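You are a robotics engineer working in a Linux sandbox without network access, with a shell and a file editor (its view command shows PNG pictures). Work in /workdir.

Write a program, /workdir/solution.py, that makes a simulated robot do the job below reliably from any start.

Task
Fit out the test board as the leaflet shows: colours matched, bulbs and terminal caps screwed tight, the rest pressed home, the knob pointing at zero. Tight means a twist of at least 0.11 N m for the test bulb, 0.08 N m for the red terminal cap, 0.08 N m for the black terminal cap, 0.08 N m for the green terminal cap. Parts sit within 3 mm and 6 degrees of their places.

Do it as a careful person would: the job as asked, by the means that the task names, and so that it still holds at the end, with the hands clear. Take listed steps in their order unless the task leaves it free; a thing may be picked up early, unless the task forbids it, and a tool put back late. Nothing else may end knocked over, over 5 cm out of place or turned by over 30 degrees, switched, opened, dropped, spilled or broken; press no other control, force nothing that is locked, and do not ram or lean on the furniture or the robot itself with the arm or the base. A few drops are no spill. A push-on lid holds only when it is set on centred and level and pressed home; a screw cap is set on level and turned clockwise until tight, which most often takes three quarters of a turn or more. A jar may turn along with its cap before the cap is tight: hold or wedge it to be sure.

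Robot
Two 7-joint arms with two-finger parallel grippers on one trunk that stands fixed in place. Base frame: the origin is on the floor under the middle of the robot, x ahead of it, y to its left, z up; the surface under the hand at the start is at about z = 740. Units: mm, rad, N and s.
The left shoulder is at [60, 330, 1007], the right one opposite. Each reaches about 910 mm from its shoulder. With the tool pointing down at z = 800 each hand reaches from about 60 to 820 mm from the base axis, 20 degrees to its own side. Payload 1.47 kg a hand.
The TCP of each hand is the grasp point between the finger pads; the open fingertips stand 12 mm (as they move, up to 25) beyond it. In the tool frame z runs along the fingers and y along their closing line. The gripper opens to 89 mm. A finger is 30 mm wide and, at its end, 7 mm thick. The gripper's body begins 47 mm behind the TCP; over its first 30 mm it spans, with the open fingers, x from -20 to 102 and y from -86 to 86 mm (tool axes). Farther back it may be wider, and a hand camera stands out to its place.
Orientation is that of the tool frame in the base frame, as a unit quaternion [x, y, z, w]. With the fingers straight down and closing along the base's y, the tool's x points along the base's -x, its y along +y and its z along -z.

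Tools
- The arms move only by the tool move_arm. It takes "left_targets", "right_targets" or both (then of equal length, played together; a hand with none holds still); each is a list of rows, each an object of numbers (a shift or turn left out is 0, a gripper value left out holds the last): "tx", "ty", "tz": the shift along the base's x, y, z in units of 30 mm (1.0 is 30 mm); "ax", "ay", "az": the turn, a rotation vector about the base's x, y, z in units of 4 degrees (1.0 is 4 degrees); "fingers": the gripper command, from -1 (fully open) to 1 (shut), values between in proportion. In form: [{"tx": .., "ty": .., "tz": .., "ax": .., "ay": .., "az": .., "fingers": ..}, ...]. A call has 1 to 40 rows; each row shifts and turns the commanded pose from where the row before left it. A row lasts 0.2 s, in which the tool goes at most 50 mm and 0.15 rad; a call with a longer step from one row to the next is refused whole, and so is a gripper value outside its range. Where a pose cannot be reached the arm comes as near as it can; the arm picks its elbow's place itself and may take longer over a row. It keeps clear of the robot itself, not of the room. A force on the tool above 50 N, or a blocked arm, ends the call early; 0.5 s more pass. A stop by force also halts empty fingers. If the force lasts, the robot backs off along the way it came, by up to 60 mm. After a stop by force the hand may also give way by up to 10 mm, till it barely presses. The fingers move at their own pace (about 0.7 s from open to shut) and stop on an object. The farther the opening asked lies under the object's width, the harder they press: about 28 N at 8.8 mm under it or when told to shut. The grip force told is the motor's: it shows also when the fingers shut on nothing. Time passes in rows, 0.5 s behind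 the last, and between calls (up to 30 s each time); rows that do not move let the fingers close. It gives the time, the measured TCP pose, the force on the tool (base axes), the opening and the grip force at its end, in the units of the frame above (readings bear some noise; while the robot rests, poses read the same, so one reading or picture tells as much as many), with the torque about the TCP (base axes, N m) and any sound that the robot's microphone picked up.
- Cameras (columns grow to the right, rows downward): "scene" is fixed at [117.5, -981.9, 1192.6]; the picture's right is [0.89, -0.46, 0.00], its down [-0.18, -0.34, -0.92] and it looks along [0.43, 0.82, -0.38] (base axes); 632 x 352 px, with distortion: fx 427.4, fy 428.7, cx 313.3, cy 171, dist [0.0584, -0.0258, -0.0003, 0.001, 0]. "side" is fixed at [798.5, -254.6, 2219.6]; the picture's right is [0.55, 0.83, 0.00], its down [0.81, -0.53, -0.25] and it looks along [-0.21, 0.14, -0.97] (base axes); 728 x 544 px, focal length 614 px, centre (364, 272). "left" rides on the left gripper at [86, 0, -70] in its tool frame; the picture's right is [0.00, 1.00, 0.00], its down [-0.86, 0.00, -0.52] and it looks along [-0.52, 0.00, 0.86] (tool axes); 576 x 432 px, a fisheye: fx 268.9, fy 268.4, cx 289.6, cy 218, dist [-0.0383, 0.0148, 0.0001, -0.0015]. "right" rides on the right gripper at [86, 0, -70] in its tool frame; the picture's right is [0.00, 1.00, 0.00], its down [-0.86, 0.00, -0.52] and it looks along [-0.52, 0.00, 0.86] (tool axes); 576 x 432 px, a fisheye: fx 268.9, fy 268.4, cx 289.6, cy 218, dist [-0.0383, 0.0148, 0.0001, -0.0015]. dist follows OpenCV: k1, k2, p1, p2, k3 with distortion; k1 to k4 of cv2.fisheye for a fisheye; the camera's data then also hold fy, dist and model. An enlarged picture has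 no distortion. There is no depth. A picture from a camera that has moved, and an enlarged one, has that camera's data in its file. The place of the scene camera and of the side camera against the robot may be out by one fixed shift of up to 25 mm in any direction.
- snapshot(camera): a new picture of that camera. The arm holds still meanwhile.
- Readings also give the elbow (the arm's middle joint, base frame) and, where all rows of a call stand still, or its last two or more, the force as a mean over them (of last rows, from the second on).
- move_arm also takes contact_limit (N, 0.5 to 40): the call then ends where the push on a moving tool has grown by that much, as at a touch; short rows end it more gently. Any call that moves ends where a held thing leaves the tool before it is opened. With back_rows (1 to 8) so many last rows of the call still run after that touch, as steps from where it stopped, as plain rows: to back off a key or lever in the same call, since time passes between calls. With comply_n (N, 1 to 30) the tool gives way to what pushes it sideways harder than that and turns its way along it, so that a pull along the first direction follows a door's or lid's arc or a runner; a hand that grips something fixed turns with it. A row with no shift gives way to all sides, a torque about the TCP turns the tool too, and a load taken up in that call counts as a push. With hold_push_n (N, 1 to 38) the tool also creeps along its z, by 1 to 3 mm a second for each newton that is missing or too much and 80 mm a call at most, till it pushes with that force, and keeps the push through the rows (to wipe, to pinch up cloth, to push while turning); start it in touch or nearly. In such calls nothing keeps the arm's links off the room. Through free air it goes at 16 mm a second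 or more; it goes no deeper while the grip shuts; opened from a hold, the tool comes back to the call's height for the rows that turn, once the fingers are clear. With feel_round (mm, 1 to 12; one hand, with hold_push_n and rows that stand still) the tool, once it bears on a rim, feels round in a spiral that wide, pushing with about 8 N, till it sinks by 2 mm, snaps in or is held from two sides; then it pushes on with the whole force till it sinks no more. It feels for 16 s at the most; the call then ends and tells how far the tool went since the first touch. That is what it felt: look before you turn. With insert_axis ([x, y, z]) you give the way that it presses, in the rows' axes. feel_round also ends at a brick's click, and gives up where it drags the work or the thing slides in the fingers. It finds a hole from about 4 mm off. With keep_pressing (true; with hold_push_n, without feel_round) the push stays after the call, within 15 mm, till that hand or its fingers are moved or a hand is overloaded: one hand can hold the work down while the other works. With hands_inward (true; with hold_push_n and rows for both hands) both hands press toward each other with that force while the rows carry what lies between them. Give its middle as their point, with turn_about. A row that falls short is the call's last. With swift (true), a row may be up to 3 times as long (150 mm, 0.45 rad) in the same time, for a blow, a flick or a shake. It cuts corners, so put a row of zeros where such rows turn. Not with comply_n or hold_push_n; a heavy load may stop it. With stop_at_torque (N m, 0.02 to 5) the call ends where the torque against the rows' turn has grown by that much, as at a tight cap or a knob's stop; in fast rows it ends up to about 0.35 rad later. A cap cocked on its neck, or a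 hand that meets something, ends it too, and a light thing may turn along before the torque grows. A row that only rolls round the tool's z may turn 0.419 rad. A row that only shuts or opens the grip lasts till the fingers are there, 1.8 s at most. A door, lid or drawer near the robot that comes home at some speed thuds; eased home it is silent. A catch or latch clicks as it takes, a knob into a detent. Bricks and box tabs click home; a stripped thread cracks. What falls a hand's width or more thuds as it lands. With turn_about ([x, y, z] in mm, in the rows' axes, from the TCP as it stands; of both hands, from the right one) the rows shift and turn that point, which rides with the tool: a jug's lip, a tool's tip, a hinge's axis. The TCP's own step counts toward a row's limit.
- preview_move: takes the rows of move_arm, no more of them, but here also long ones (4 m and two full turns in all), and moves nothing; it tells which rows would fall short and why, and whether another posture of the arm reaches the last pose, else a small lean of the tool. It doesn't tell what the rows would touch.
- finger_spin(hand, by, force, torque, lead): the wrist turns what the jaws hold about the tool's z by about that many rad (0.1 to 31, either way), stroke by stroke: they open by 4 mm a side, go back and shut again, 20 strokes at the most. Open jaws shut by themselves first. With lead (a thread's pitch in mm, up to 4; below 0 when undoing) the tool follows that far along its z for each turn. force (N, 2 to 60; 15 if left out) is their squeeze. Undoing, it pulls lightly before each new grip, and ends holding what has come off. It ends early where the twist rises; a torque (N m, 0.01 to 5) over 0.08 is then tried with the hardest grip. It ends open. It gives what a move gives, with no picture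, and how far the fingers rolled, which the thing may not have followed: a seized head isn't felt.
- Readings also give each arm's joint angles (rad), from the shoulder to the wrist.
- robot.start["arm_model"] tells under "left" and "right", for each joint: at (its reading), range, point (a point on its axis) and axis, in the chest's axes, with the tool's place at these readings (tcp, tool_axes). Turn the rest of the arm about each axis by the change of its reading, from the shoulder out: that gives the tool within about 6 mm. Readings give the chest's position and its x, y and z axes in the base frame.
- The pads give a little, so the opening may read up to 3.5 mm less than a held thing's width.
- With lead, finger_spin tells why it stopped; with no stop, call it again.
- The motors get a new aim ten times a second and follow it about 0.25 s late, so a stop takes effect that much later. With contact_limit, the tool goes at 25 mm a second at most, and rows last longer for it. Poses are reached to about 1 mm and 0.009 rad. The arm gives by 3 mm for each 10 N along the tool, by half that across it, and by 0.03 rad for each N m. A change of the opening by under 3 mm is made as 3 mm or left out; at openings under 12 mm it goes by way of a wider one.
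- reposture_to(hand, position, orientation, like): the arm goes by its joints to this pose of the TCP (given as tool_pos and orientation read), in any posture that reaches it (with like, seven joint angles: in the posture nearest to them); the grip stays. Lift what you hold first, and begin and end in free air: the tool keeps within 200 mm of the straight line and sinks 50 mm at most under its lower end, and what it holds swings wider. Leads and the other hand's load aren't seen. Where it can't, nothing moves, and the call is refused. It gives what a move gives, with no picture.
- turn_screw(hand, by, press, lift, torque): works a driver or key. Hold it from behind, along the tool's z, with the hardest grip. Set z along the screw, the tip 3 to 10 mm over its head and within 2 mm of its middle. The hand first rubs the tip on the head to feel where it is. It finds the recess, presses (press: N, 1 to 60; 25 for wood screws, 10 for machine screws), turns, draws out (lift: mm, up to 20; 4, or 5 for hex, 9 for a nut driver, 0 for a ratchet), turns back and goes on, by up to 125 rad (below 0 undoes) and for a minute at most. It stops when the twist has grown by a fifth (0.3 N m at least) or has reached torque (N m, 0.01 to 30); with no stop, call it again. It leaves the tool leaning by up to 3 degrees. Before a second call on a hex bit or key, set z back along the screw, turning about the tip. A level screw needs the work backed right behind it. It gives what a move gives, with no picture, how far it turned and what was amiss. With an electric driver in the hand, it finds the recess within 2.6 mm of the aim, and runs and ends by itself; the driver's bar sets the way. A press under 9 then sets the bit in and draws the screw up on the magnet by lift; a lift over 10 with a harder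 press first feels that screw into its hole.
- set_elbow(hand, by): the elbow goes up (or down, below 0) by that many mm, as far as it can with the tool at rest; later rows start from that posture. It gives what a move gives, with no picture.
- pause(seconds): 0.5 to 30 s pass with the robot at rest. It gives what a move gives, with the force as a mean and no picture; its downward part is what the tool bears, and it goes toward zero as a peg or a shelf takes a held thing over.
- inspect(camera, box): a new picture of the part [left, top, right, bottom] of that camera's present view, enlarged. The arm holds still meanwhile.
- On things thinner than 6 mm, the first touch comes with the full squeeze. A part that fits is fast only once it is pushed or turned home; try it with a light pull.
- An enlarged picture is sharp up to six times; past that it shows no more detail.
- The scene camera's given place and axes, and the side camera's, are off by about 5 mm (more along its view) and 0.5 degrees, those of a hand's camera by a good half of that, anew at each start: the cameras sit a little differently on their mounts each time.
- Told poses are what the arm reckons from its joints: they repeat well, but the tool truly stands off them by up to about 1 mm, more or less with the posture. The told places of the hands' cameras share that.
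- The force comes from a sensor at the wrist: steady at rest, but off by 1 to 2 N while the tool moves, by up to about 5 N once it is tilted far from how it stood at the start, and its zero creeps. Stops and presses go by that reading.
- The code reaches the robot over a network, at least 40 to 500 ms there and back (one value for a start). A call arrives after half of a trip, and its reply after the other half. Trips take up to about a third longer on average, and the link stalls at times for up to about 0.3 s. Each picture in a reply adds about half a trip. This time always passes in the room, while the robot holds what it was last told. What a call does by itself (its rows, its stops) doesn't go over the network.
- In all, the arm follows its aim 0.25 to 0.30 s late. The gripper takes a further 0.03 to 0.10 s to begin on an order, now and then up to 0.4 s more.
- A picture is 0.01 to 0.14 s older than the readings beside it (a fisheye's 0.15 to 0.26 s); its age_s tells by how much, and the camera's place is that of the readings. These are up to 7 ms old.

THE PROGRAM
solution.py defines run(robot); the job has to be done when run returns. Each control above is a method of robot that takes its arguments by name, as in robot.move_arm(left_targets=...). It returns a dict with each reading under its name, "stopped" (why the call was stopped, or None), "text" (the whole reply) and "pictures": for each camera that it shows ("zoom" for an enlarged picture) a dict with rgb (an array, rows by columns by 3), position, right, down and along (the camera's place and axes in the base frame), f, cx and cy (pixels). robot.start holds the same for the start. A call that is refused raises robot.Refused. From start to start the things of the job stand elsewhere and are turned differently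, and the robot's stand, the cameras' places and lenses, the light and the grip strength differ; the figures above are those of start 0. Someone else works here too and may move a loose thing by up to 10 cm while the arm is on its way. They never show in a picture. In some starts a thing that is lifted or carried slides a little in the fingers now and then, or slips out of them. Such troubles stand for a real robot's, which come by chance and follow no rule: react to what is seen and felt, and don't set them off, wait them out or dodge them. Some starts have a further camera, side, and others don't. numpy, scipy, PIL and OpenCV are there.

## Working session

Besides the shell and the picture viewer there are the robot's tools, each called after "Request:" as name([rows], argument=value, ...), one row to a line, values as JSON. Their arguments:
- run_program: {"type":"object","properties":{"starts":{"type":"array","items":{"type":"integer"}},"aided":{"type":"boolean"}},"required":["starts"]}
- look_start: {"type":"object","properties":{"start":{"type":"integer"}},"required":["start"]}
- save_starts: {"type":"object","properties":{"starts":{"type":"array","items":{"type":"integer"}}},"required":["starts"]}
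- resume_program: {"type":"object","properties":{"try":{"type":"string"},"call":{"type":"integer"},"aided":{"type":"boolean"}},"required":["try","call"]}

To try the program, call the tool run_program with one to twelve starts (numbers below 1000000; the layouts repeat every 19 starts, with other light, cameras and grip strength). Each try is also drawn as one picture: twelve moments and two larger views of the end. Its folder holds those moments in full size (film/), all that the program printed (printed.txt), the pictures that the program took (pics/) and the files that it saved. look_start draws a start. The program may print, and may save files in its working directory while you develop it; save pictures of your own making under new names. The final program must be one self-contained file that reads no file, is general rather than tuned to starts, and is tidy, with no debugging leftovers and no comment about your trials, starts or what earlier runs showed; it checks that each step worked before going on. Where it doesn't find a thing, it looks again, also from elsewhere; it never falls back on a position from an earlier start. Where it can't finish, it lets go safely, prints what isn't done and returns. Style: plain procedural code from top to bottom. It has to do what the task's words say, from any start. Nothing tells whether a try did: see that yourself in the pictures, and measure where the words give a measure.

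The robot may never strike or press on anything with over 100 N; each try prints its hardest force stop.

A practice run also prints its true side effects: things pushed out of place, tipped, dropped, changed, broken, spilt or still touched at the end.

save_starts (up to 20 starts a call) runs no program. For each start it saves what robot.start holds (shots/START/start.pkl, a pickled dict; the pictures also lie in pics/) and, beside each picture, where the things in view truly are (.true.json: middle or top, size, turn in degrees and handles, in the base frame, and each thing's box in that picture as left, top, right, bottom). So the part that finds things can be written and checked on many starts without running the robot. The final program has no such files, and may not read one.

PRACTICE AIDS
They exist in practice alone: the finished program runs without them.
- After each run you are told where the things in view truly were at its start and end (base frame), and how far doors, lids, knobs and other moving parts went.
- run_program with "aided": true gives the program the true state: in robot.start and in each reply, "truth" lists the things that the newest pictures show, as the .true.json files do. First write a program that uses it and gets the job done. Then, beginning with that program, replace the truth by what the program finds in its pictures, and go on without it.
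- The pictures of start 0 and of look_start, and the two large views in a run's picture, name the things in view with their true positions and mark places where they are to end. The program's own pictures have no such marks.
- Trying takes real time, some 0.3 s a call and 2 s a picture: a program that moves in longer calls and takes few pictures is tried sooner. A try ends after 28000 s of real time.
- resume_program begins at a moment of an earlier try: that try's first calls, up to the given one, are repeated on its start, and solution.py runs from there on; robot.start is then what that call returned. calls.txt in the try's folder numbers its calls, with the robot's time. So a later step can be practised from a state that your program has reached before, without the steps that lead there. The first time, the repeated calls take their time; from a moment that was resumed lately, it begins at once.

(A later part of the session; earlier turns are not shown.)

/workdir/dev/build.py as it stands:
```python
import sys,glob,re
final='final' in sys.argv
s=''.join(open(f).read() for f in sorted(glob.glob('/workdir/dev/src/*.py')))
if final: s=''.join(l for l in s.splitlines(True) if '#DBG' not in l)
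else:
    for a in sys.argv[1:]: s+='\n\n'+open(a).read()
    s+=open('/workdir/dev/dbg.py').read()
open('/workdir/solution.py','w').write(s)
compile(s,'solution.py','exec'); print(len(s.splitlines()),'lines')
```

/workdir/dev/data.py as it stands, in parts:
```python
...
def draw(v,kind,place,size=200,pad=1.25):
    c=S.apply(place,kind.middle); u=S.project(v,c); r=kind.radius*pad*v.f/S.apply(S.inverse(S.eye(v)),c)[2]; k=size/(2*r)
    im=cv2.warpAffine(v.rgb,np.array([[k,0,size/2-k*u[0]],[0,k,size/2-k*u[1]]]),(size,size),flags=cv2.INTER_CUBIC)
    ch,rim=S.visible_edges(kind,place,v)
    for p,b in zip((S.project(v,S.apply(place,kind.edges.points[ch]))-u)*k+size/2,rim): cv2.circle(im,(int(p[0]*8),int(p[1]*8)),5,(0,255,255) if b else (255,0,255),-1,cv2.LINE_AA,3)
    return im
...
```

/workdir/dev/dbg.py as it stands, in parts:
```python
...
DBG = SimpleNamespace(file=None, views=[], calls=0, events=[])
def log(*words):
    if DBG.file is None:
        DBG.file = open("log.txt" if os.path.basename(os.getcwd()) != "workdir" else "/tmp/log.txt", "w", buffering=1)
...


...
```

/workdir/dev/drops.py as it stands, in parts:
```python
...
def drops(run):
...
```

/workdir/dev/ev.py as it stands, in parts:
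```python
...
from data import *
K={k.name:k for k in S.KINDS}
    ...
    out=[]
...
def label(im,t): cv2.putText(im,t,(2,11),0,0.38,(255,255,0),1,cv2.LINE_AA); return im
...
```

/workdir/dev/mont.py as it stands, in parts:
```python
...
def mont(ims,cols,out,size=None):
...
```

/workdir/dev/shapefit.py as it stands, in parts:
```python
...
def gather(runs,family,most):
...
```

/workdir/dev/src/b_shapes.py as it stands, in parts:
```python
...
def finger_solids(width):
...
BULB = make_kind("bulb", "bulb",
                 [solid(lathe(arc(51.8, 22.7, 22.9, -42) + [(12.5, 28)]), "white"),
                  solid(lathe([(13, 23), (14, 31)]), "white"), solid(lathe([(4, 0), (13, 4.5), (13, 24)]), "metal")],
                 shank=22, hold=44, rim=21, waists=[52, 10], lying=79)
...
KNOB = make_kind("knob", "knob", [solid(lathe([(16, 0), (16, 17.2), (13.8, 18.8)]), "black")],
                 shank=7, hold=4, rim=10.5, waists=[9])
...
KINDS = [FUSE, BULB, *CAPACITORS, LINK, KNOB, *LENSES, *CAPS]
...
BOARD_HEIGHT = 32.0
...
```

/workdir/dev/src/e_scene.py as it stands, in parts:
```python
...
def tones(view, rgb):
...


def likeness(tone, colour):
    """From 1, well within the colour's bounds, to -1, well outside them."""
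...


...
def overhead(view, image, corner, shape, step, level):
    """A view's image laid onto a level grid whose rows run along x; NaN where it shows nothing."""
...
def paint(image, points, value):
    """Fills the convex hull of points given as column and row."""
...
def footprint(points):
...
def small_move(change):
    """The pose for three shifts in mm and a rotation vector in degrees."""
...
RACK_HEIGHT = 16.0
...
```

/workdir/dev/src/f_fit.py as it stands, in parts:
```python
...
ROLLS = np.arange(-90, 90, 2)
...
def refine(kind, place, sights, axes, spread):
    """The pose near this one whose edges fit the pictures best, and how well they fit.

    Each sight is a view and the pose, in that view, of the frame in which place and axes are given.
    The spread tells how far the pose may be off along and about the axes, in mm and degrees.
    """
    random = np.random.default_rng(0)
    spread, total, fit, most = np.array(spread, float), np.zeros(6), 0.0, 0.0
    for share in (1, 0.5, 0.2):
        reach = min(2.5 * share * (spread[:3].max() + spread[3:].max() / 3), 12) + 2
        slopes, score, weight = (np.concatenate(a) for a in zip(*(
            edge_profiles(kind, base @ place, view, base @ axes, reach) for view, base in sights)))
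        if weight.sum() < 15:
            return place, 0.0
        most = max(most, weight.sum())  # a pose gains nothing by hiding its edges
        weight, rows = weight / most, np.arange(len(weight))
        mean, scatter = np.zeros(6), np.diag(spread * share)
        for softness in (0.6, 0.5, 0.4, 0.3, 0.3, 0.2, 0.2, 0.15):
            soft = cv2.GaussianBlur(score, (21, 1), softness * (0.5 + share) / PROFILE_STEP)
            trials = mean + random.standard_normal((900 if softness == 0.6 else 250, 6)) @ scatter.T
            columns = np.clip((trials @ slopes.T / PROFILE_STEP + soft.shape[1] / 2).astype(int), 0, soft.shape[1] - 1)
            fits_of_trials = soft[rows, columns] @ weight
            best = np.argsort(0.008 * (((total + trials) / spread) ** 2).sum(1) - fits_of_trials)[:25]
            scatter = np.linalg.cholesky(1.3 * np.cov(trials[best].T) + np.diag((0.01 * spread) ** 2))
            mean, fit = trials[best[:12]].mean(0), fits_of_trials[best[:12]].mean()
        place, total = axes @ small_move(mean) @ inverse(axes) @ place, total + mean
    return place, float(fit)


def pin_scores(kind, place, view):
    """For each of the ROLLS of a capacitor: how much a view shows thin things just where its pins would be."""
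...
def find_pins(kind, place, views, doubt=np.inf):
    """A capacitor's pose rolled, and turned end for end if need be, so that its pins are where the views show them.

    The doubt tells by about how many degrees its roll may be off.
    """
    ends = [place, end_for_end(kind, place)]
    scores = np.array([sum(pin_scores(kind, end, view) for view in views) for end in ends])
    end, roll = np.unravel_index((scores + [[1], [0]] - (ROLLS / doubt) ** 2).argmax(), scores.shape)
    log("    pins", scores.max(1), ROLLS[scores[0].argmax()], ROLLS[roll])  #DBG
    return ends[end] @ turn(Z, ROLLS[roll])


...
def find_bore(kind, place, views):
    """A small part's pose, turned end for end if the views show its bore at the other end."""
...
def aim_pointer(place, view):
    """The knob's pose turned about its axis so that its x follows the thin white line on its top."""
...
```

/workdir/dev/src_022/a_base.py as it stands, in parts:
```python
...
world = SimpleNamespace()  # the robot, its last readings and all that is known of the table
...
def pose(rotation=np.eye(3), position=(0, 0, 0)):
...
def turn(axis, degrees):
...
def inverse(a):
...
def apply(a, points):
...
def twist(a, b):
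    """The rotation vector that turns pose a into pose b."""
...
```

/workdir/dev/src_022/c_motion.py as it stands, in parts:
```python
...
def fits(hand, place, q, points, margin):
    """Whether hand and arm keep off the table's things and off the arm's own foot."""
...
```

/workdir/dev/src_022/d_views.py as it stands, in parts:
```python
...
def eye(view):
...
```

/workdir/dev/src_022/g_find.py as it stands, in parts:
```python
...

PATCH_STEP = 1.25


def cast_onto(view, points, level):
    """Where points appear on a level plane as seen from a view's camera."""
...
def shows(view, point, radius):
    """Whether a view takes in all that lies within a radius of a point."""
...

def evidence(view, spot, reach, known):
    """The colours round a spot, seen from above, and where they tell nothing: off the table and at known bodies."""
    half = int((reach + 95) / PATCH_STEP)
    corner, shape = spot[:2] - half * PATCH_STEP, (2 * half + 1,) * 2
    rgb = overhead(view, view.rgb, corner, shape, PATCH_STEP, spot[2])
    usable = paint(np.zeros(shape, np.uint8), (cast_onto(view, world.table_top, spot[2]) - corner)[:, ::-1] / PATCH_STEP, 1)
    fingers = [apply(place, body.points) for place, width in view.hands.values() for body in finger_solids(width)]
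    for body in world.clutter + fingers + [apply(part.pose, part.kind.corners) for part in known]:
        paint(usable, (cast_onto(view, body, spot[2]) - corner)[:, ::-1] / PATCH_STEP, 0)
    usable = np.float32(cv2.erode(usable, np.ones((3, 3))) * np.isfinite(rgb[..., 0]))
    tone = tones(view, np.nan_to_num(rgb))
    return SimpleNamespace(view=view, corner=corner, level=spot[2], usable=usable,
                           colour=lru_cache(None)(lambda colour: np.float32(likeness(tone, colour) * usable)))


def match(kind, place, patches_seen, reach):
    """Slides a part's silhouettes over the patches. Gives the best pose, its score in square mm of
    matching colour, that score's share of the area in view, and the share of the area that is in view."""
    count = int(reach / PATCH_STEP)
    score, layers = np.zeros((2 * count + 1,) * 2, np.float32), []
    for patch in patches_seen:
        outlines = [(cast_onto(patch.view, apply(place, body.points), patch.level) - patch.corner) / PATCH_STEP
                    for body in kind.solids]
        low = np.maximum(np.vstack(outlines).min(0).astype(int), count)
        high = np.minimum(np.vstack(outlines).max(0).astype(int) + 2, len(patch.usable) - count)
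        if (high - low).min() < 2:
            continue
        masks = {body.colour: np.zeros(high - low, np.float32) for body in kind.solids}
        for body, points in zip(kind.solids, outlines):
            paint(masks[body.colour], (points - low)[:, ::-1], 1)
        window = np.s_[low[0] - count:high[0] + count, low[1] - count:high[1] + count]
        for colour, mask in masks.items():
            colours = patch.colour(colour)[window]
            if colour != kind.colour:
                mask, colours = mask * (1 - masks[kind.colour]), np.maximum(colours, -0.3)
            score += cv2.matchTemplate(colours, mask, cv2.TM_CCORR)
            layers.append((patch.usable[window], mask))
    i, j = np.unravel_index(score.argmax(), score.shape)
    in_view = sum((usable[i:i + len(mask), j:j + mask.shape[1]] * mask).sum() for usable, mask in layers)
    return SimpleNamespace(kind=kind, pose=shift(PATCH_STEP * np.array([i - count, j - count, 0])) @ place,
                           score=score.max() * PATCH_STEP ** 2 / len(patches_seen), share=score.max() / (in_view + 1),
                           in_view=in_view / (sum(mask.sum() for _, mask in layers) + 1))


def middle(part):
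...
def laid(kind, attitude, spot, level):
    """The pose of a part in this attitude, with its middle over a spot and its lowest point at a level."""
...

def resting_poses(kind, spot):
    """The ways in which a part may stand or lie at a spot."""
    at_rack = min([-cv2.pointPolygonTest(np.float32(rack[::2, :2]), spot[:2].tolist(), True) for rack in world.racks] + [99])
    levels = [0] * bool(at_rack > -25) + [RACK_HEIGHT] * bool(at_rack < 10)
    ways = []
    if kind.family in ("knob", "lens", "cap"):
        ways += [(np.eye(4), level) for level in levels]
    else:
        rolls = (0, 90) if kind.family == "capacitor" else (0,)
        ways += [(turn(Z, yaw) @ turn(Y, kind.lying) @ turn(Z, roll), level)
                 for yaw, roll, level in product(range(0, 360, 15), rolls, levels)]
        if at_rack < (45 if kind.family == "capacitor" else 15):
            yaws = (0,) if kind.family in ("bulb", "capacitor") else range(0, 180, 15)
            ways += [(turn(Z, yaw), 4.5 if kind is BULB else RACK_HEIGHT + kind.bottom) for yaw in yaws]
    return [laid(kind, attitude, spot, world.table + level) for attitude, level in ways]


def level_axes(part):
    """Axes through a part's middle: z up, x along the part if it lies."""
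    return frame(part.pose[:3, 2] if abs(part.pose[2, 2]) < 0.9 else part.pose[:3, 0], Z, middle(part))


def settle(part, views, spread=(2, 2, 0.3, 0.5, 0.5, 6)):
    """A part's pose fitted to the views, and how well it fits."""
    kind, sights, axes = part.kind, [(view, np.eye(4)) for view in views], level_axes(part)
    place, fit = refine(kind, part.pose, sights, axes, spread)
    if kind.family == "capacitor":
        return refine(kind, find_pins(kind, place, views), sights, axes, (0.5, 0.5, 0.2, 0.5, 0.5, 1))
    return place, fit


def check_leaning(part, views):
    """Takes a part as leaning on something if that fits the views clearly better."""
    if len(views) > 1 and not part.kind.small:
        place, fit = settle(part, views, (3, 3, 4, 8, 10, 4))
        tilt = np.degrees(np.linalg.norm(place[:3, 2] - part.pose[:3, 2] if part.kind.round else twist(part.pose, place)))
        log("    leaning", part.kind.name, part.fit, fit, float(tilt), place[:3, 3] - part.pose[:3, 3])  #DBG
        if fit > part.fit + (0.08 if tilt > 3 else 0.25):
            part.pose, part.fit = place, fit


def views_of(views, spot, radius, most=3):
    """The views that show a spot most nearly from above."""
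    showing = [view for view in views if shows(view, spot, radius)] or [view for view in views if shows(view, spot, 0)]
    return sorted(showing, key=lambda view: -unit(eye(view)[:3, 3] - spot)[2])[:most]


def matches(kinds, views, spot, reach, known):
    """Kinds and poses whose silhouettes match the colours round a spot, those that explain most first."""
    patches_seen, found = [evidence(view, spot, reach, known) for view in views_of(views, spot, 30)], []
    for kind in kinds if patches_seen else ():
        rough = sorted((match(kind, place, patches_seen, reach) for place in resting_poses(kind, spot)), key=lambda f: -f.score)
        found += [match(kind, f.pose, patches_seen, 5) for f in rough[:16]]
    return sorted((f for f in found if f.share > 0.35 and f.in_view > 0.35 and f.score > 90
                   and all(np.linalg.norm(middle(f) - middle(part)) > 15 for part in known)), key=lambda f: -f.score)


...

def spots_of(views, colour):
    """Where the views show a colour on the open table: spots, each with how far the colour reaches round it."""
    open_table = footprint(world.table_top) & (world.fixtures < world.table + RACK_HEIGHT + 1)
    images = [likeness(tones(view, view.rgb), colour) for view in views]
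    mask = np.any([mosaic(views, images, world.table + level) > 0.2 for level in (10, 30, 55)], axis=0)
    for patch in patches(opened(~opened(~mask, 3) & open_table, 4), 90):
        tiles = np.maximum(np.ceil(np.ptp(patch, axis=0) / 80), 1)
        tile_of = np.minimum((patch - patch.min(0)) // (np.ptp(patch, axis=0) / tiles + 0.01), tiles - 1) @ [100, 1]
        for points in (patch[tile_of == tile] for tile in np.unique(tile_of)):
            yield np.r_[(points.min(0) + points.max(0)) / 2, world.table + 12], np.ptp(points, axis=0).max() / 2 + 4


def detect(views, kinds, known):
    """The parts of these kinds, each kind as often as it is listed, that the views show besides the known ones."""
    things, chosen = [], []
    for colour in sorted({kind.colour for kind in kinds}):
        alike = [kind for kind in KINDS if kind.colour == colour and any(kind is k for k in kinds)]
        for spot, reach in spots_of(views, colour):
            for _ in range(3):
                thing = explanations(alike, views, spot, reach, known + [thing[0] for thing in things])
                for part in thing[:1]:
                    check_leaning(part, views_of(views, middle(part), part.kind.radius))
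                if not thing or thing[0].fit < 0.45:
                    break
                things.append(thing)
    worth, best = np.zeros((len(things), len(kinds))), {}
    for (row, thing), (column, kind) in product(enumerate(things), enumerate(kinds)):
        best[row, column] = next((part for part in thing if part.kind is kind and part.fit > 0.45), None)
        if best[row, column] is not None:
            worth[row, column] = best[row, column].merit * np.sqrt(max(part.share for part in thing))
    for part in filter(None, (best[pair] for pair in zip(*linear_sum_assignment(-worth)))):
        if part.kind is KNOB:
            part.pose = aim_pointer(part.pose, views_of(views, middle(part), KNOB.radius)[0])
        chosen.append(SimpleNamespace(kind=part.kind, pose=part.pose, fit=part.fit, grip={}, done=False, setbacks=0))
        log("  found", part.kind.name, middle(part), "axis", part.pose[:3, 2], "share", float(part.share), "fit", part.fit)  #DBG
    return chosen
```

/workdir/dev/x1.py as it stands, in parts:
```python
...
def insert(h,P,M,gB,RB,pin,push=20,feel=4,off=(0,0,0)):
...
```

```bash
cd /workdir; python3 - <<'E'
import re
p='dev/src/g_find.py'; s=open(p).read()
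a=s.index('def evidence'); b=s.index('def match(')
s=s[:a]+'''def on_board(spot):
    return spot[2] > world.board[2, 3]


def evidence(view, spot, reach, known, sought):
    """The colours round a spot, seen from above, and where they tell nothing: off the table and at known bodies.

    For a spot on the board, only those of its bodies count that have the colour that is sought.
    """
    half = int((reach + 95) / PATCH_STEP)
    corner, shape = spot[:2] - half * PATCH_STEP, (2 * half + 1,) * 2
    rgb = overhead(view, view.rgb, corner, shape, PATCH_STEP, spot[2])
    usable = paint(np.zeros(shape, np.uint8), (cast_onto(view, world.table_top, spot[2]) - corner)[:, ::-1] / PATCH_STEP, 1)
    bodies = [body for colour, body in world.clutter if colour == sought or not on_board(spot)]
    bodies += [apply(place, body.points) for place, width in view.hands.values() for body in finger_solids(width)]
    for body in bodies + [apply(part.pose, part.kind.corners) for part in known]:
        paint(usable, (cast_onto(view, body, spot[2]) - corner)[:, ::-1] / PATCH_STEP, 0)
    usable = np.float32(cv2.erode(usable, np.ones((3, 3))) * np.isfinite(rgb[..., 0]))
    tone, doubt = tones(view, np.nan_to_num(rgb)), int(on_board(spot))

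    @lru_cache(None)
    def like(colour):
        return np.float32(np.maximum((1 + doubt) * likeness(tone, colour) - doubt, -1) * usable)

    return SimpleNamespace(view=view, corner=corner, level=spot[2], usable=usable, colour=like)


'''+s[b:]
a=s.index('def resting_poses'); b=s.index('def level_axes')
s=s[:a]+'''def rack_distance(spot):
    """How far a spot lies outside the nearest rack; below 0 within it."""
    return min([-cv2.pointPolygonTest(np.float32(rack[::2, :2]), spot[:2].tolist(), True) for rack in world.racks] + [99])


def levels_at(spot):
    """The heights over the table at which a part may rest at a spot."""
    if on_board(spot):
        return [BOARD_HEIGHT, BOARD_HEIGHT + 13]
    return [0] * bool(rack_distance(spot) > -25) + [RACK_HEIGHT] * bool(rack_distance(spot) < 10)


def usual_poses(kind, spot):
    """The ways in which a part mostly stands or lies at a spot."""
    if kind.small:
        ways = [(np.eye(4), level) for level in levels_at(spot)]
    else:
        rolls = (0, 90) if kind.family == "capacitor" else (0,)
        ways = [(turn(Z, yaw) @ turn(Y, kind.lying) @ turn(Z, roll), level)
                for yaw, roll, level in product(range(0, 360, 15), rolls, levels_at(spot))]
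        if not on_board(spot) and rack_distance(spot) < (45 if kind.family == "capacitor" else 15):
            yaws = (0,) if kind.round else range(0, 180, 15)
            ways += [(turn(Z, yaw), 4.5 if kind is BULB else RACK_HEIGHT + kind.bottom) for yaw in yaws]
    return [laid(kind, attitude, spot, world.table + level) for attitude, level in ways]


def tumbled_poses(kind, spot):
    """Poses of all attitudes at a spot, in coarse steps."""
    steps = product(range(0, 360, 30), range(0, 181, 30), (0,) if kind.round else (0, 45, 90, 135), levels_at(spot))
    return [laid(kind, turn(Z, yaw) @ turn(Y, tilt) @ turn(Z, roll), spot, world.table + level)
            for yaw, tilt, roll, level in steps if 0 < tilt < 180 or yaw < (1 if kind.round else 45)]


'''+s[b:]
a=s.index('def settle'); b=s.index('def views_of')
s=s[:a]+'''def settle(part, views, spread=(2, 2, 0.3, 0.5, 0.5, 6)):
    """A part's pose fitted to the views, and how well it fits."""
    kind, sights, axes = part.kind, [(view, np.eye(4)) for view in views], level_axes(part)
    place, fit = refine(kind, part.pose, sights, axes, spread)
    if kind.family == "capacitor":
        return refine(kind, find_pins(kind, place, views), sights, axes, (0.5, 0.5, 0.2, 0.5, 0.5, 1))
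    return find_bore(kind, place, views) if kind.small else place, fit


def check_leaning(part, views):
    """Takes a part as leaning on something if that fits the views clearly better."""
    if len(views) > 1 and not part.kind.small:
        place, fit = settle(part, views, (3, 3, 4, 8, 10, 4))
        tilt = np.degrees(np.linalg.norm(place[:3, 2] - part.pose[:3, 2] if part.kind.round else twist(part.pose, place)))
        log("    leaning", part.kind.name, part.fit, fit, float(tilt), place[:3, 3] - part.pose[:3, 3])  #DBG
        if fit > part.fit + (0.08 if tilt > 3 else 0.25):
            part.pose, part.fit = place, fit


'''+s[b:]
a=s.index('def matches'); b=s.index('def spots_of')
s=s[:a]+'''def gather(views, spot, reach, known, colour):
    return [evidence(view, spot, reach, known, colour) for view in views_of(views, spot, 30)]


def matches(kinds, poses, views, spot, reach, known):
    """Kinds and poses whose silhouettes match the colours round a spot, those that explain most first."""
    patches_seen, found = gather(views, spot, reach, known, kinds[0].colour), []
    near = (slice(int(85 / PATCH_STEP), -int(85 / PATCH_STEP)),) * 2
    if sum(np.maximum(patch.colour(kinds[0].colour)[near], 0).sum() for patch in patches_seen) > 40 * len(patches_seen):
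        for kind in kinds:
            rough = sorted((match(kind, place, patches_seen, reach) for place in poses(kind, spot)), key=lambda f: -f.score)
            found += [match(kind, f.pose, patches_seen, 5) for f in rough[:16]]
    return sorted((f for f in found if f.share > 0.35 and f.in_view > 0.35 and f.score > 90
                   and all(np.linalg.norm(middle(f) - middle(part)) > 15 for part in known)), key=lambda f: -f.score)


def polish(found, patches_seen):
    """A match turned and lifted in ever finer steps for as long as its silhouettes match better."""
    for size in (1, 1, 0.5, 0.5):
        for change in size * np.diag([0, 0, 5, 12, 12, 12])[2:]:
            axes = level_axes(found)
            trials = [axes @ small_move(way * change) @ inverse(axes) @ found.pose for way in (1, -1)]
            found = max([found] + [match(found.kind, place, patches_seen, 4) for place in trials], key=lambda f: f.score)
    return found


def alike(first, second):
    """Whether two matches are of the same kind and in much the same attitude."""
    return (first.kind is second.kind and first.pose[:3, 2] @ second.pose[:3, 2] > 0.85
            and (first.kind.round or abs(first.pose[:3, 0] @ second.pose[:3, 0]) > 0.6))


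def rivals(found):
    """The best few matches that differ from each other, of those that explain much the same as the first."""
    distinct = []
    for f in found:
        if (f.score > 0.65 * found[0].score and np.linalg.norm((middle(f) - middle(found[0]))[:2]) < found[0].kind.radius
                and not any(alike(f, other) for other in distinct)):
            distinct.append(f)
    return distinct[:5]


def explanations(kinds, views, spot, reach, known):
    """What the largest thing round a spot may be, as kinds with poses, the likeliest first.

    Tumbled poses are tried where no usual one fits well, and have to fit better.
    """
    found = matches(kinds, usual_poses, views, spot, reach, known)
    if found:
        spot, reach = np.r_[middle(found[0])[:2], spot[2]], found[0].kind.radius
        found = rivals(matches(kinds, usual_poses, views, spot, reach, known))
    for f in found:
        f.pose, f.fit = settle(f, views_of(views, middle(f), f.kind.radius))
    for f in sorted(found, key=lambda f: -f.fit * np.sqrt(f.score))[:1]:
        check_leaning(f, views_of(views, middle(f), f.kind.radius))
    if all(f.fit < GOOD_FIT for f in found) and len(views_of(views, spot, 30)) > 1:
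        for f in rivals(matches(kinds, tumbled_poses, views, spot, reach, known)):
            f = polish(f, gather(views, np.r_[middle(f)[:2], spot[2]], 20, known, f.kind.colour))
            for spread in ((2, 2, 3, 8, 8, 8), (1, 1, 1.5, 4, 4, 4)):
                f.pose, f.fit = settle(f, views_of(views, middle(f), f.kind.radius), spread)
            f.fit -= 0.15
            f.tumbled = True  #DBG
            found.append(f)
    for f in found:
        f.merit = f.fit * np.sqrt(f.score / max(other.score for other in found))
        log("    maybe", "T" * hasattr(f, "tumbled"), f.kind.name, middle(f), "axis", f.pose[:3, 2], "score", float(f.score), float(f.share), float(f.in_view), "fit", f.fit, "merit", float(f.merit))  #DBG
    return sorted(found, key=lambda f: -f.merit)


'''+s[b:]
s=s.replace('PATCH_STEP = 1.25\n','PATCH_STEP = 1.25\nGOOD_FIT = 1.05\n')
a=s.index('def detect'); b=s.index('    worth, best =')
s=s[:a]+'''def detect(views, kinds, known):
    """The parts of these kinds, each kind as often as it is listed, that the views show besides the known ones.

    The board is searched only for what is not found on the table.
    """
    things, chosen = [], []
    board_spots = [(apply(world.board, [x, y, 12]), 64) for x in (-57, 57) for y in (-123, 0, 123)]
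    for colour in sorted({kind.colour for kind in kinds}):
        wanted = [kind for kind in kinds if kind.colour == colour]
        sorts = [kind for kind in KINDS if any(kind is k for k in wanted)]
        for spot, reach in [*spots_of(views, colour), *board_spots]:
            for _ in range(3):
                if on_board(spot) and sum(t[0].kind.colour == colour and t[0].fit > 0.7 for t in things) >= len(wanted):
                    break
                thing = explanations(sorts, views, spot, reach, known + [thing[0] for thing in things])
                if not thing or thing[0].fit < (0.65 if on_board(spot) else 0.45):
                    break
                things.append(thing)
'''+s[b:]
s=s.replace('''        if part.kind is KNOB:
            part.pose = aim_pointer(part.pose, views_of''','''        if part.kind is KNOB and part.pose[2, 2] > 0.7:
            part.pose = aim_pointer(part.pose, views_of''')
open(p,'w').write(s)
E
cat > dev/evaldrop.py <<'E'
import sys; sys.path.insert(0,'/workdir/dev')
from drops import *
import time
def prepare(e):
    for k in ('board','table','table_top','racks','cast'): setattr(W,k,e[k])
    W.mount_error=e['me']
    W.clutter=[(c,S.apply(W.board,b)) for c,b in S.BOARD_BODIES]+[('white',e['clutter'][-1])]
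    fx=np.full(S.MAP_SHAPE,W.table)
    for body in [b for _,b in W.clutter[:-1]]+W.racks: fx=np.maximum(fx,S.footprint(body)*body[:,2].max())
    fx=np.maximum(fx,S.footprint(W.clutter[-1][1])*(W.table+20))
    W.fixtures=np.float32(fx)
    return [S.SimpleNamespace(kind=K[n],pose=P) for n,P in e['known']]
if __name__=='__main__':
  for a in sys.argv[1:]:
    n,*calls=map(int,a.split(':')); ims=[]; S.DBG.file=open(f'/tmp/drop{n}.txt','w',buffering=1); found=[]
    for e in drops(f'runs/024_start{n}'):
        known=prepare(e); t=time.time()
        if calls and e['call'] not in calls: continue
        S.log('=====',e['call'],e['kind'],e['true'])
        P=S.detect(e['V'],[K[e['kind']]],known+found); found+=P
        print(n,e['call'],e['kind'],'%.1fs'%(time.time()-t),[(S.middle(p).round(0).tolist() if e['true'] is None else (S.middle(p)-e['true']).round(1).tolist(),p.pose[:3,2].round(2).tolist(),round(p.fit,2)) for p in P],flush=True)
        for p in P: ims+=[label(draw(v,p.kind,p.pose,150),f"{e['call']} {p.fit:.2f}") for v in S.views_of(e['V'],S.middle(p),p.kind.radius)[:2]]
    mont(ims,12,f'pics/drop{n}.png')
E
export OMP_NUM_THREADS=1; python3 dev/build.py; (python3 dev/evaldrop.py 0 3 > /tmp/o1.txt 2>&1 &) ; python3 dev/evaldrop.py 8 16 > /tmp/o2.txt 2>&1; sleep 15; cat /tmp/o1.txt /tmp/o2.txt
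```

```text
2185 lines
0 92 orange lens 0.3s [([-1.9, 2.0, 0.2], [-0.0, -0.0, 1.0], 1.16)]
0 107 green lens 0.2s [([-0.1, 0.6, 0.2], [0.0, 0.0, 1.0], 1.4)]
0 122 red terminal cap 0.9s [([-0.3, 0.2, -0.3], [0.65, 0.76, 0.06], 1.17)]
0 137 black terminal cap 2.0s [([465.0, -278.0, 750.0], [-0.08, 0.07, -0.99], 0.92)]
0 159 fuse 4.1s [([0.5, 0.2, 1.4], [-0.06, 0.02, -1.0], 0.91)]
0 176 blue capacitor 0.2s []
Traceback (most recent call last):
  File "/workdir/dev/evaldrop.py", line 20, in <module>
    P=S.detect(e['V'],[K[e['kind']]],known+found); found+=P
  File "/workdir/solution.py", line 1357, in detect
    thing = explanations(sorts, views, spot, reach, known + [thing[0] for thing in things])
  File "/workdir/solution.py", line 1314, in explanations
    f.pose, f.fit = settle(f, views_of(views, middle(f), f.kind.radius))
                    ~~~~~~^^^^^^^^^^^^^^^^^^^^^^^^^^^^^^^^^^^^^^^^^^^^^^
  File "/workdir/solution.py", line 1240, in settle
    place, fit = refine(kind, part.pose, sights, axes, spread)
                 ~~~~~~^^^^^^^^^^^^^^^^^^^^^^^^^^^^^^^^^^^^^^^
  File "/workdir/solution.py", line 1031, in refine
    slopes, score, weight = (np.concatenate(a) for a in zip(*(
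    ^^^^^^^^^^^^^^^^^^^^^
ValueError: not enough values to unpack (expected 3, got 0)
8 87 knob 0.4s [([588.0, -242.0, 749.0], [0.0, 0.0, -1.0], 1.1)]
8 112 green lens 0.2s [([660.0, -9.0, 780.0], [0.0, -0.0, 1.0], 1.19)]
8 135 black terminal cap 1.1s [([706.0, -110.0, 748.0], [0.16, 0.99, -0.01], 0.81)]
8 154 green terminal cap 1.0s [([463.0, -184.0, 749.0], [0.93, -0.37, -0.08], 1.19)]
8 171 black capacitor 2.4s []
8 192 link 0.9s [([491.0, -435.0, 746.0], [0.58, -0.81, -0.0], 1.22)]
8 209 bulb 2.8s [([530.0, 107.0, 794.0], [-0.96, 0.1, 0.28], 0.8)]
8 224 fuse 2.8s [([535.0, -28.0, 784.0], [-0.86, 0.4, -0.31], 0.84)]
8 240 red capacitor 2.9s [([559.0, 53.0, 794.0], [-0.98, -0.01, -0.21], 1.12)]
8 255 yellow capacitor 7.8s [([673.0, -16.0, 785.0], [-0.99, 0.1, -0.0], 1.04)]
8 270 blue capacitor 3.0s [([485.0, 162.0, 787.0], [1.0, 0.0, -0.0], 1.06)]
16 91 orange lens 0.3s [([-1.2, 2.8, -0.0], [0.0, 0.0, 1.0], 1.12)]
16 106 green lens 0.1s [([-0.4, 0.5, -0.0], [-0.0, 0.0, 1.0], 1.28)]
16 132 black terminal cap 1.3s [([413.0, -268.0, 749.0], [0.0, -0.0, 1.0], 1.07)]
16 147 green terminal cap 0.9s [([507.0, -265.0, 749.0], [-0.53, 0.83, 0.15], 1.17)]
16 163 fuse 4.2s [([-0.4, 1.2, -0.1], [-0.01, 0.01, -1.0], 0.75)]
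16 181 red capacitor 2.4s [([-0.8, 0.5, 0.1], [-0.65, 0.76, -0.0], 1.18)]
16 197 black capacitor 9.7s [([0.6, 0.4, -0.7], [0.56, -0.83, -0.0], 0.85)]
16 212 link 7.1s []
16 231 yellow capacitor 9.5s [([421.0, -225.0, 754.0], [-0.98, -0.18, 0.01], 1.0)]
16 246 blue capacitor 0.1s []
```

```bash
cd /workdir; python3 - <<'E'
p='dev/src/g_find.py'; s=open(p).read()
s=s.replace("if all(f.fit < GOOD_FIT for f in found) and len","if all(f.fit < GOOD_FIT or f.kind.small for f in found) and len")
s=s.replace("""    showing = [view for view in views if shows(view, spot, radius)] or [view for view in views if shows(view, spot, 0)]
""","""    showing = [view for view in views if shows(view, spot, radius)] or [view for view in views if shows(view, spot, 0)]
""")
open(p,'w').write(s)
p='dev/src/f_fit.py'; s=open(p).read()
s=s.replace("    for share in (1, 0.5, 0.2):\n","    for share in (1, 0.5, 0.2) if sights else ():\n")
s=s.replace("scores = np.array([sum(pin_scores(kind, end, view) for view in views) for end in ends])","scores = np.array([sum((pin_scores(kind, end, view) for view in views), 0 * ROLLS) for end in ends])")
open(p,'w').write(s)
E
export OMP_NUM_THREADS=1; python3 dev/build.py; (python3 dev/evaldrop.py 0 3 > /tmp/o1.txt 2>&1 &) ; python3 dev/evaldrop.py 8 16 > /tmp/o2.txt 2>&1; sleep 15; cat /tmp/o1.txt; grep -E "lens|cap |knob" /tmp/o2.txt; python3 - <<'E'
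import cv2,numpy as np
ims=[cv2.imread(f'/workdir/pics/drop{n}.png') for n in (0,3,8,16)]; w=max(i.shape[1] for i in ims)
cv2.imwrite('/workdir/pics/a.png',np.vstack([np.pad(i,((0,0),(0,w-i.shape[1]),(0,0))) for i in ims]))
E
```

```text
2185 lines
0 92 orange lens 1.1s [([-1.9, 2.0, 0.2], [-0.0, -0.0, 1.0], 1.16)]
0 107 green lens 0.9s [([1.1, 0.3, 3.6], [0.18, 0.05, 0.98], 1.37)]
0 122 red terminal cap 1.0s [([-0.3, 0.2, -0.3], [0.65, 0.76, 0.06], 1.17)]
0 137 black terminal cap 2.0s [([465.0, -278.0, 750.0], [-0.08, 0.07, -0.99], 0.92)]
0 159 fuse 4.3s [([0.5, 0.2, 1.4], [-0.06, 0.02, -1.0], 0.91)]
0 176 blue capacitor 0.2s []
0 192 bulb 2.8s [([-1.5, 0.9, 0.6], [-0.98, 0.09, 0.19], 0.72)]
0 217 red capacitor 9.9s [([-0.6, 1.4, -1.8], [-0.13, -0.99, 0.0], 0.99)]
0 233 link 1.6s [([445.0, 177.0, 746.0], [0.21, -0.12, 0.97], 0.9)]
0 251 black capacitor 2.5s []
3 84 knob 1.4s [([0.8, 0.6, 0.0], [-0.0, 0.0, 1.0], 1.25)]
3 99 orange lens 2.3s [([0.3, 0.1, -0.0], [-0.15, 0.18, 0.97], 1.31)]
3 114 green lens 0.9s [([-0.3, -0.4, 4.0], [0.23, -0.06, 0.97], 1.25)]
3 140 black terminal cap 1.1s [([716.0, -264.0, 749.0], [0.01, 0.02, -1.0], 1.07)]
3 157 green terminal cap 1.0s [([441.0, 12.0, 781.0], [0.0, -0.0, 1.0], 1.05)]
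3 172 blue capacitor 2.5s [([-0.0, 0.4, 0.1], [1.0, 0.0, -0.0], 1.24)]
3 189 link 3.0s [([0.0, 5.0, -11.1], [-0.08, -1.0, 0.0], 0.85)]
3 204 black capacitor 9.8s [([0.6, 0.3, 0.4], [0.94, -0.35, 0.0], 0.82)]
3 221 red capacitor 3.9s [([0.1, 0.4, -0.3], [-0.6, -0.8, -0.0], 1.15)]
3 236 fuse 2.8s [([-0.3, 0.1, 0.5], [-0.02, 0.01, -1.0], 1.03)]
3 254 yellow capacitor 2.4s [([0.8, -0.9, 0.5], [0.32, -0.95, 0.0], 1.07)]
3 269 bulb 0.9s [([-1.5, -0.0, 0.6], [-0.97, -0.17, 0.19], 1.1)]
8 87 knob 1.5s [([588.0, -242.0, 749.0], [0.0, 0.0, -1.0], 1.1)]
8 112 green lens 1.0s [([660.0, -9.0, 780.0], [0.0, -0.0, 1.0], 1.19)]
8 135 black terminal cap 1.2s [([706.0, -110.0, 748.0], [0.16, 0.99, -0.01], 0.81)]
8 154 green terminal cap 1.0s [([463.0, -184.0, 749.0], [0.93, -0.37, -0.08], 1.19)]
16 91 orange lens 1.1s [([-1.6, 0.7, 0.5], [-0.16, -0.96, 0.24], 1.43)]
16 106 green lens 0.8s [([-0.6, 0.8, 1.3], [0.78, 0.57, 0.26], 1.33)]
16 132 black terminal cap 2.2s [([413.0, -268.0, 749.0], [0.0, -0.0, 1.0], 1.07)]
16 147 green terminal cap 1.0s [([507.0, -265.0, 749.0], [-0.53, 0.83, 0.15], 1.17)]
```

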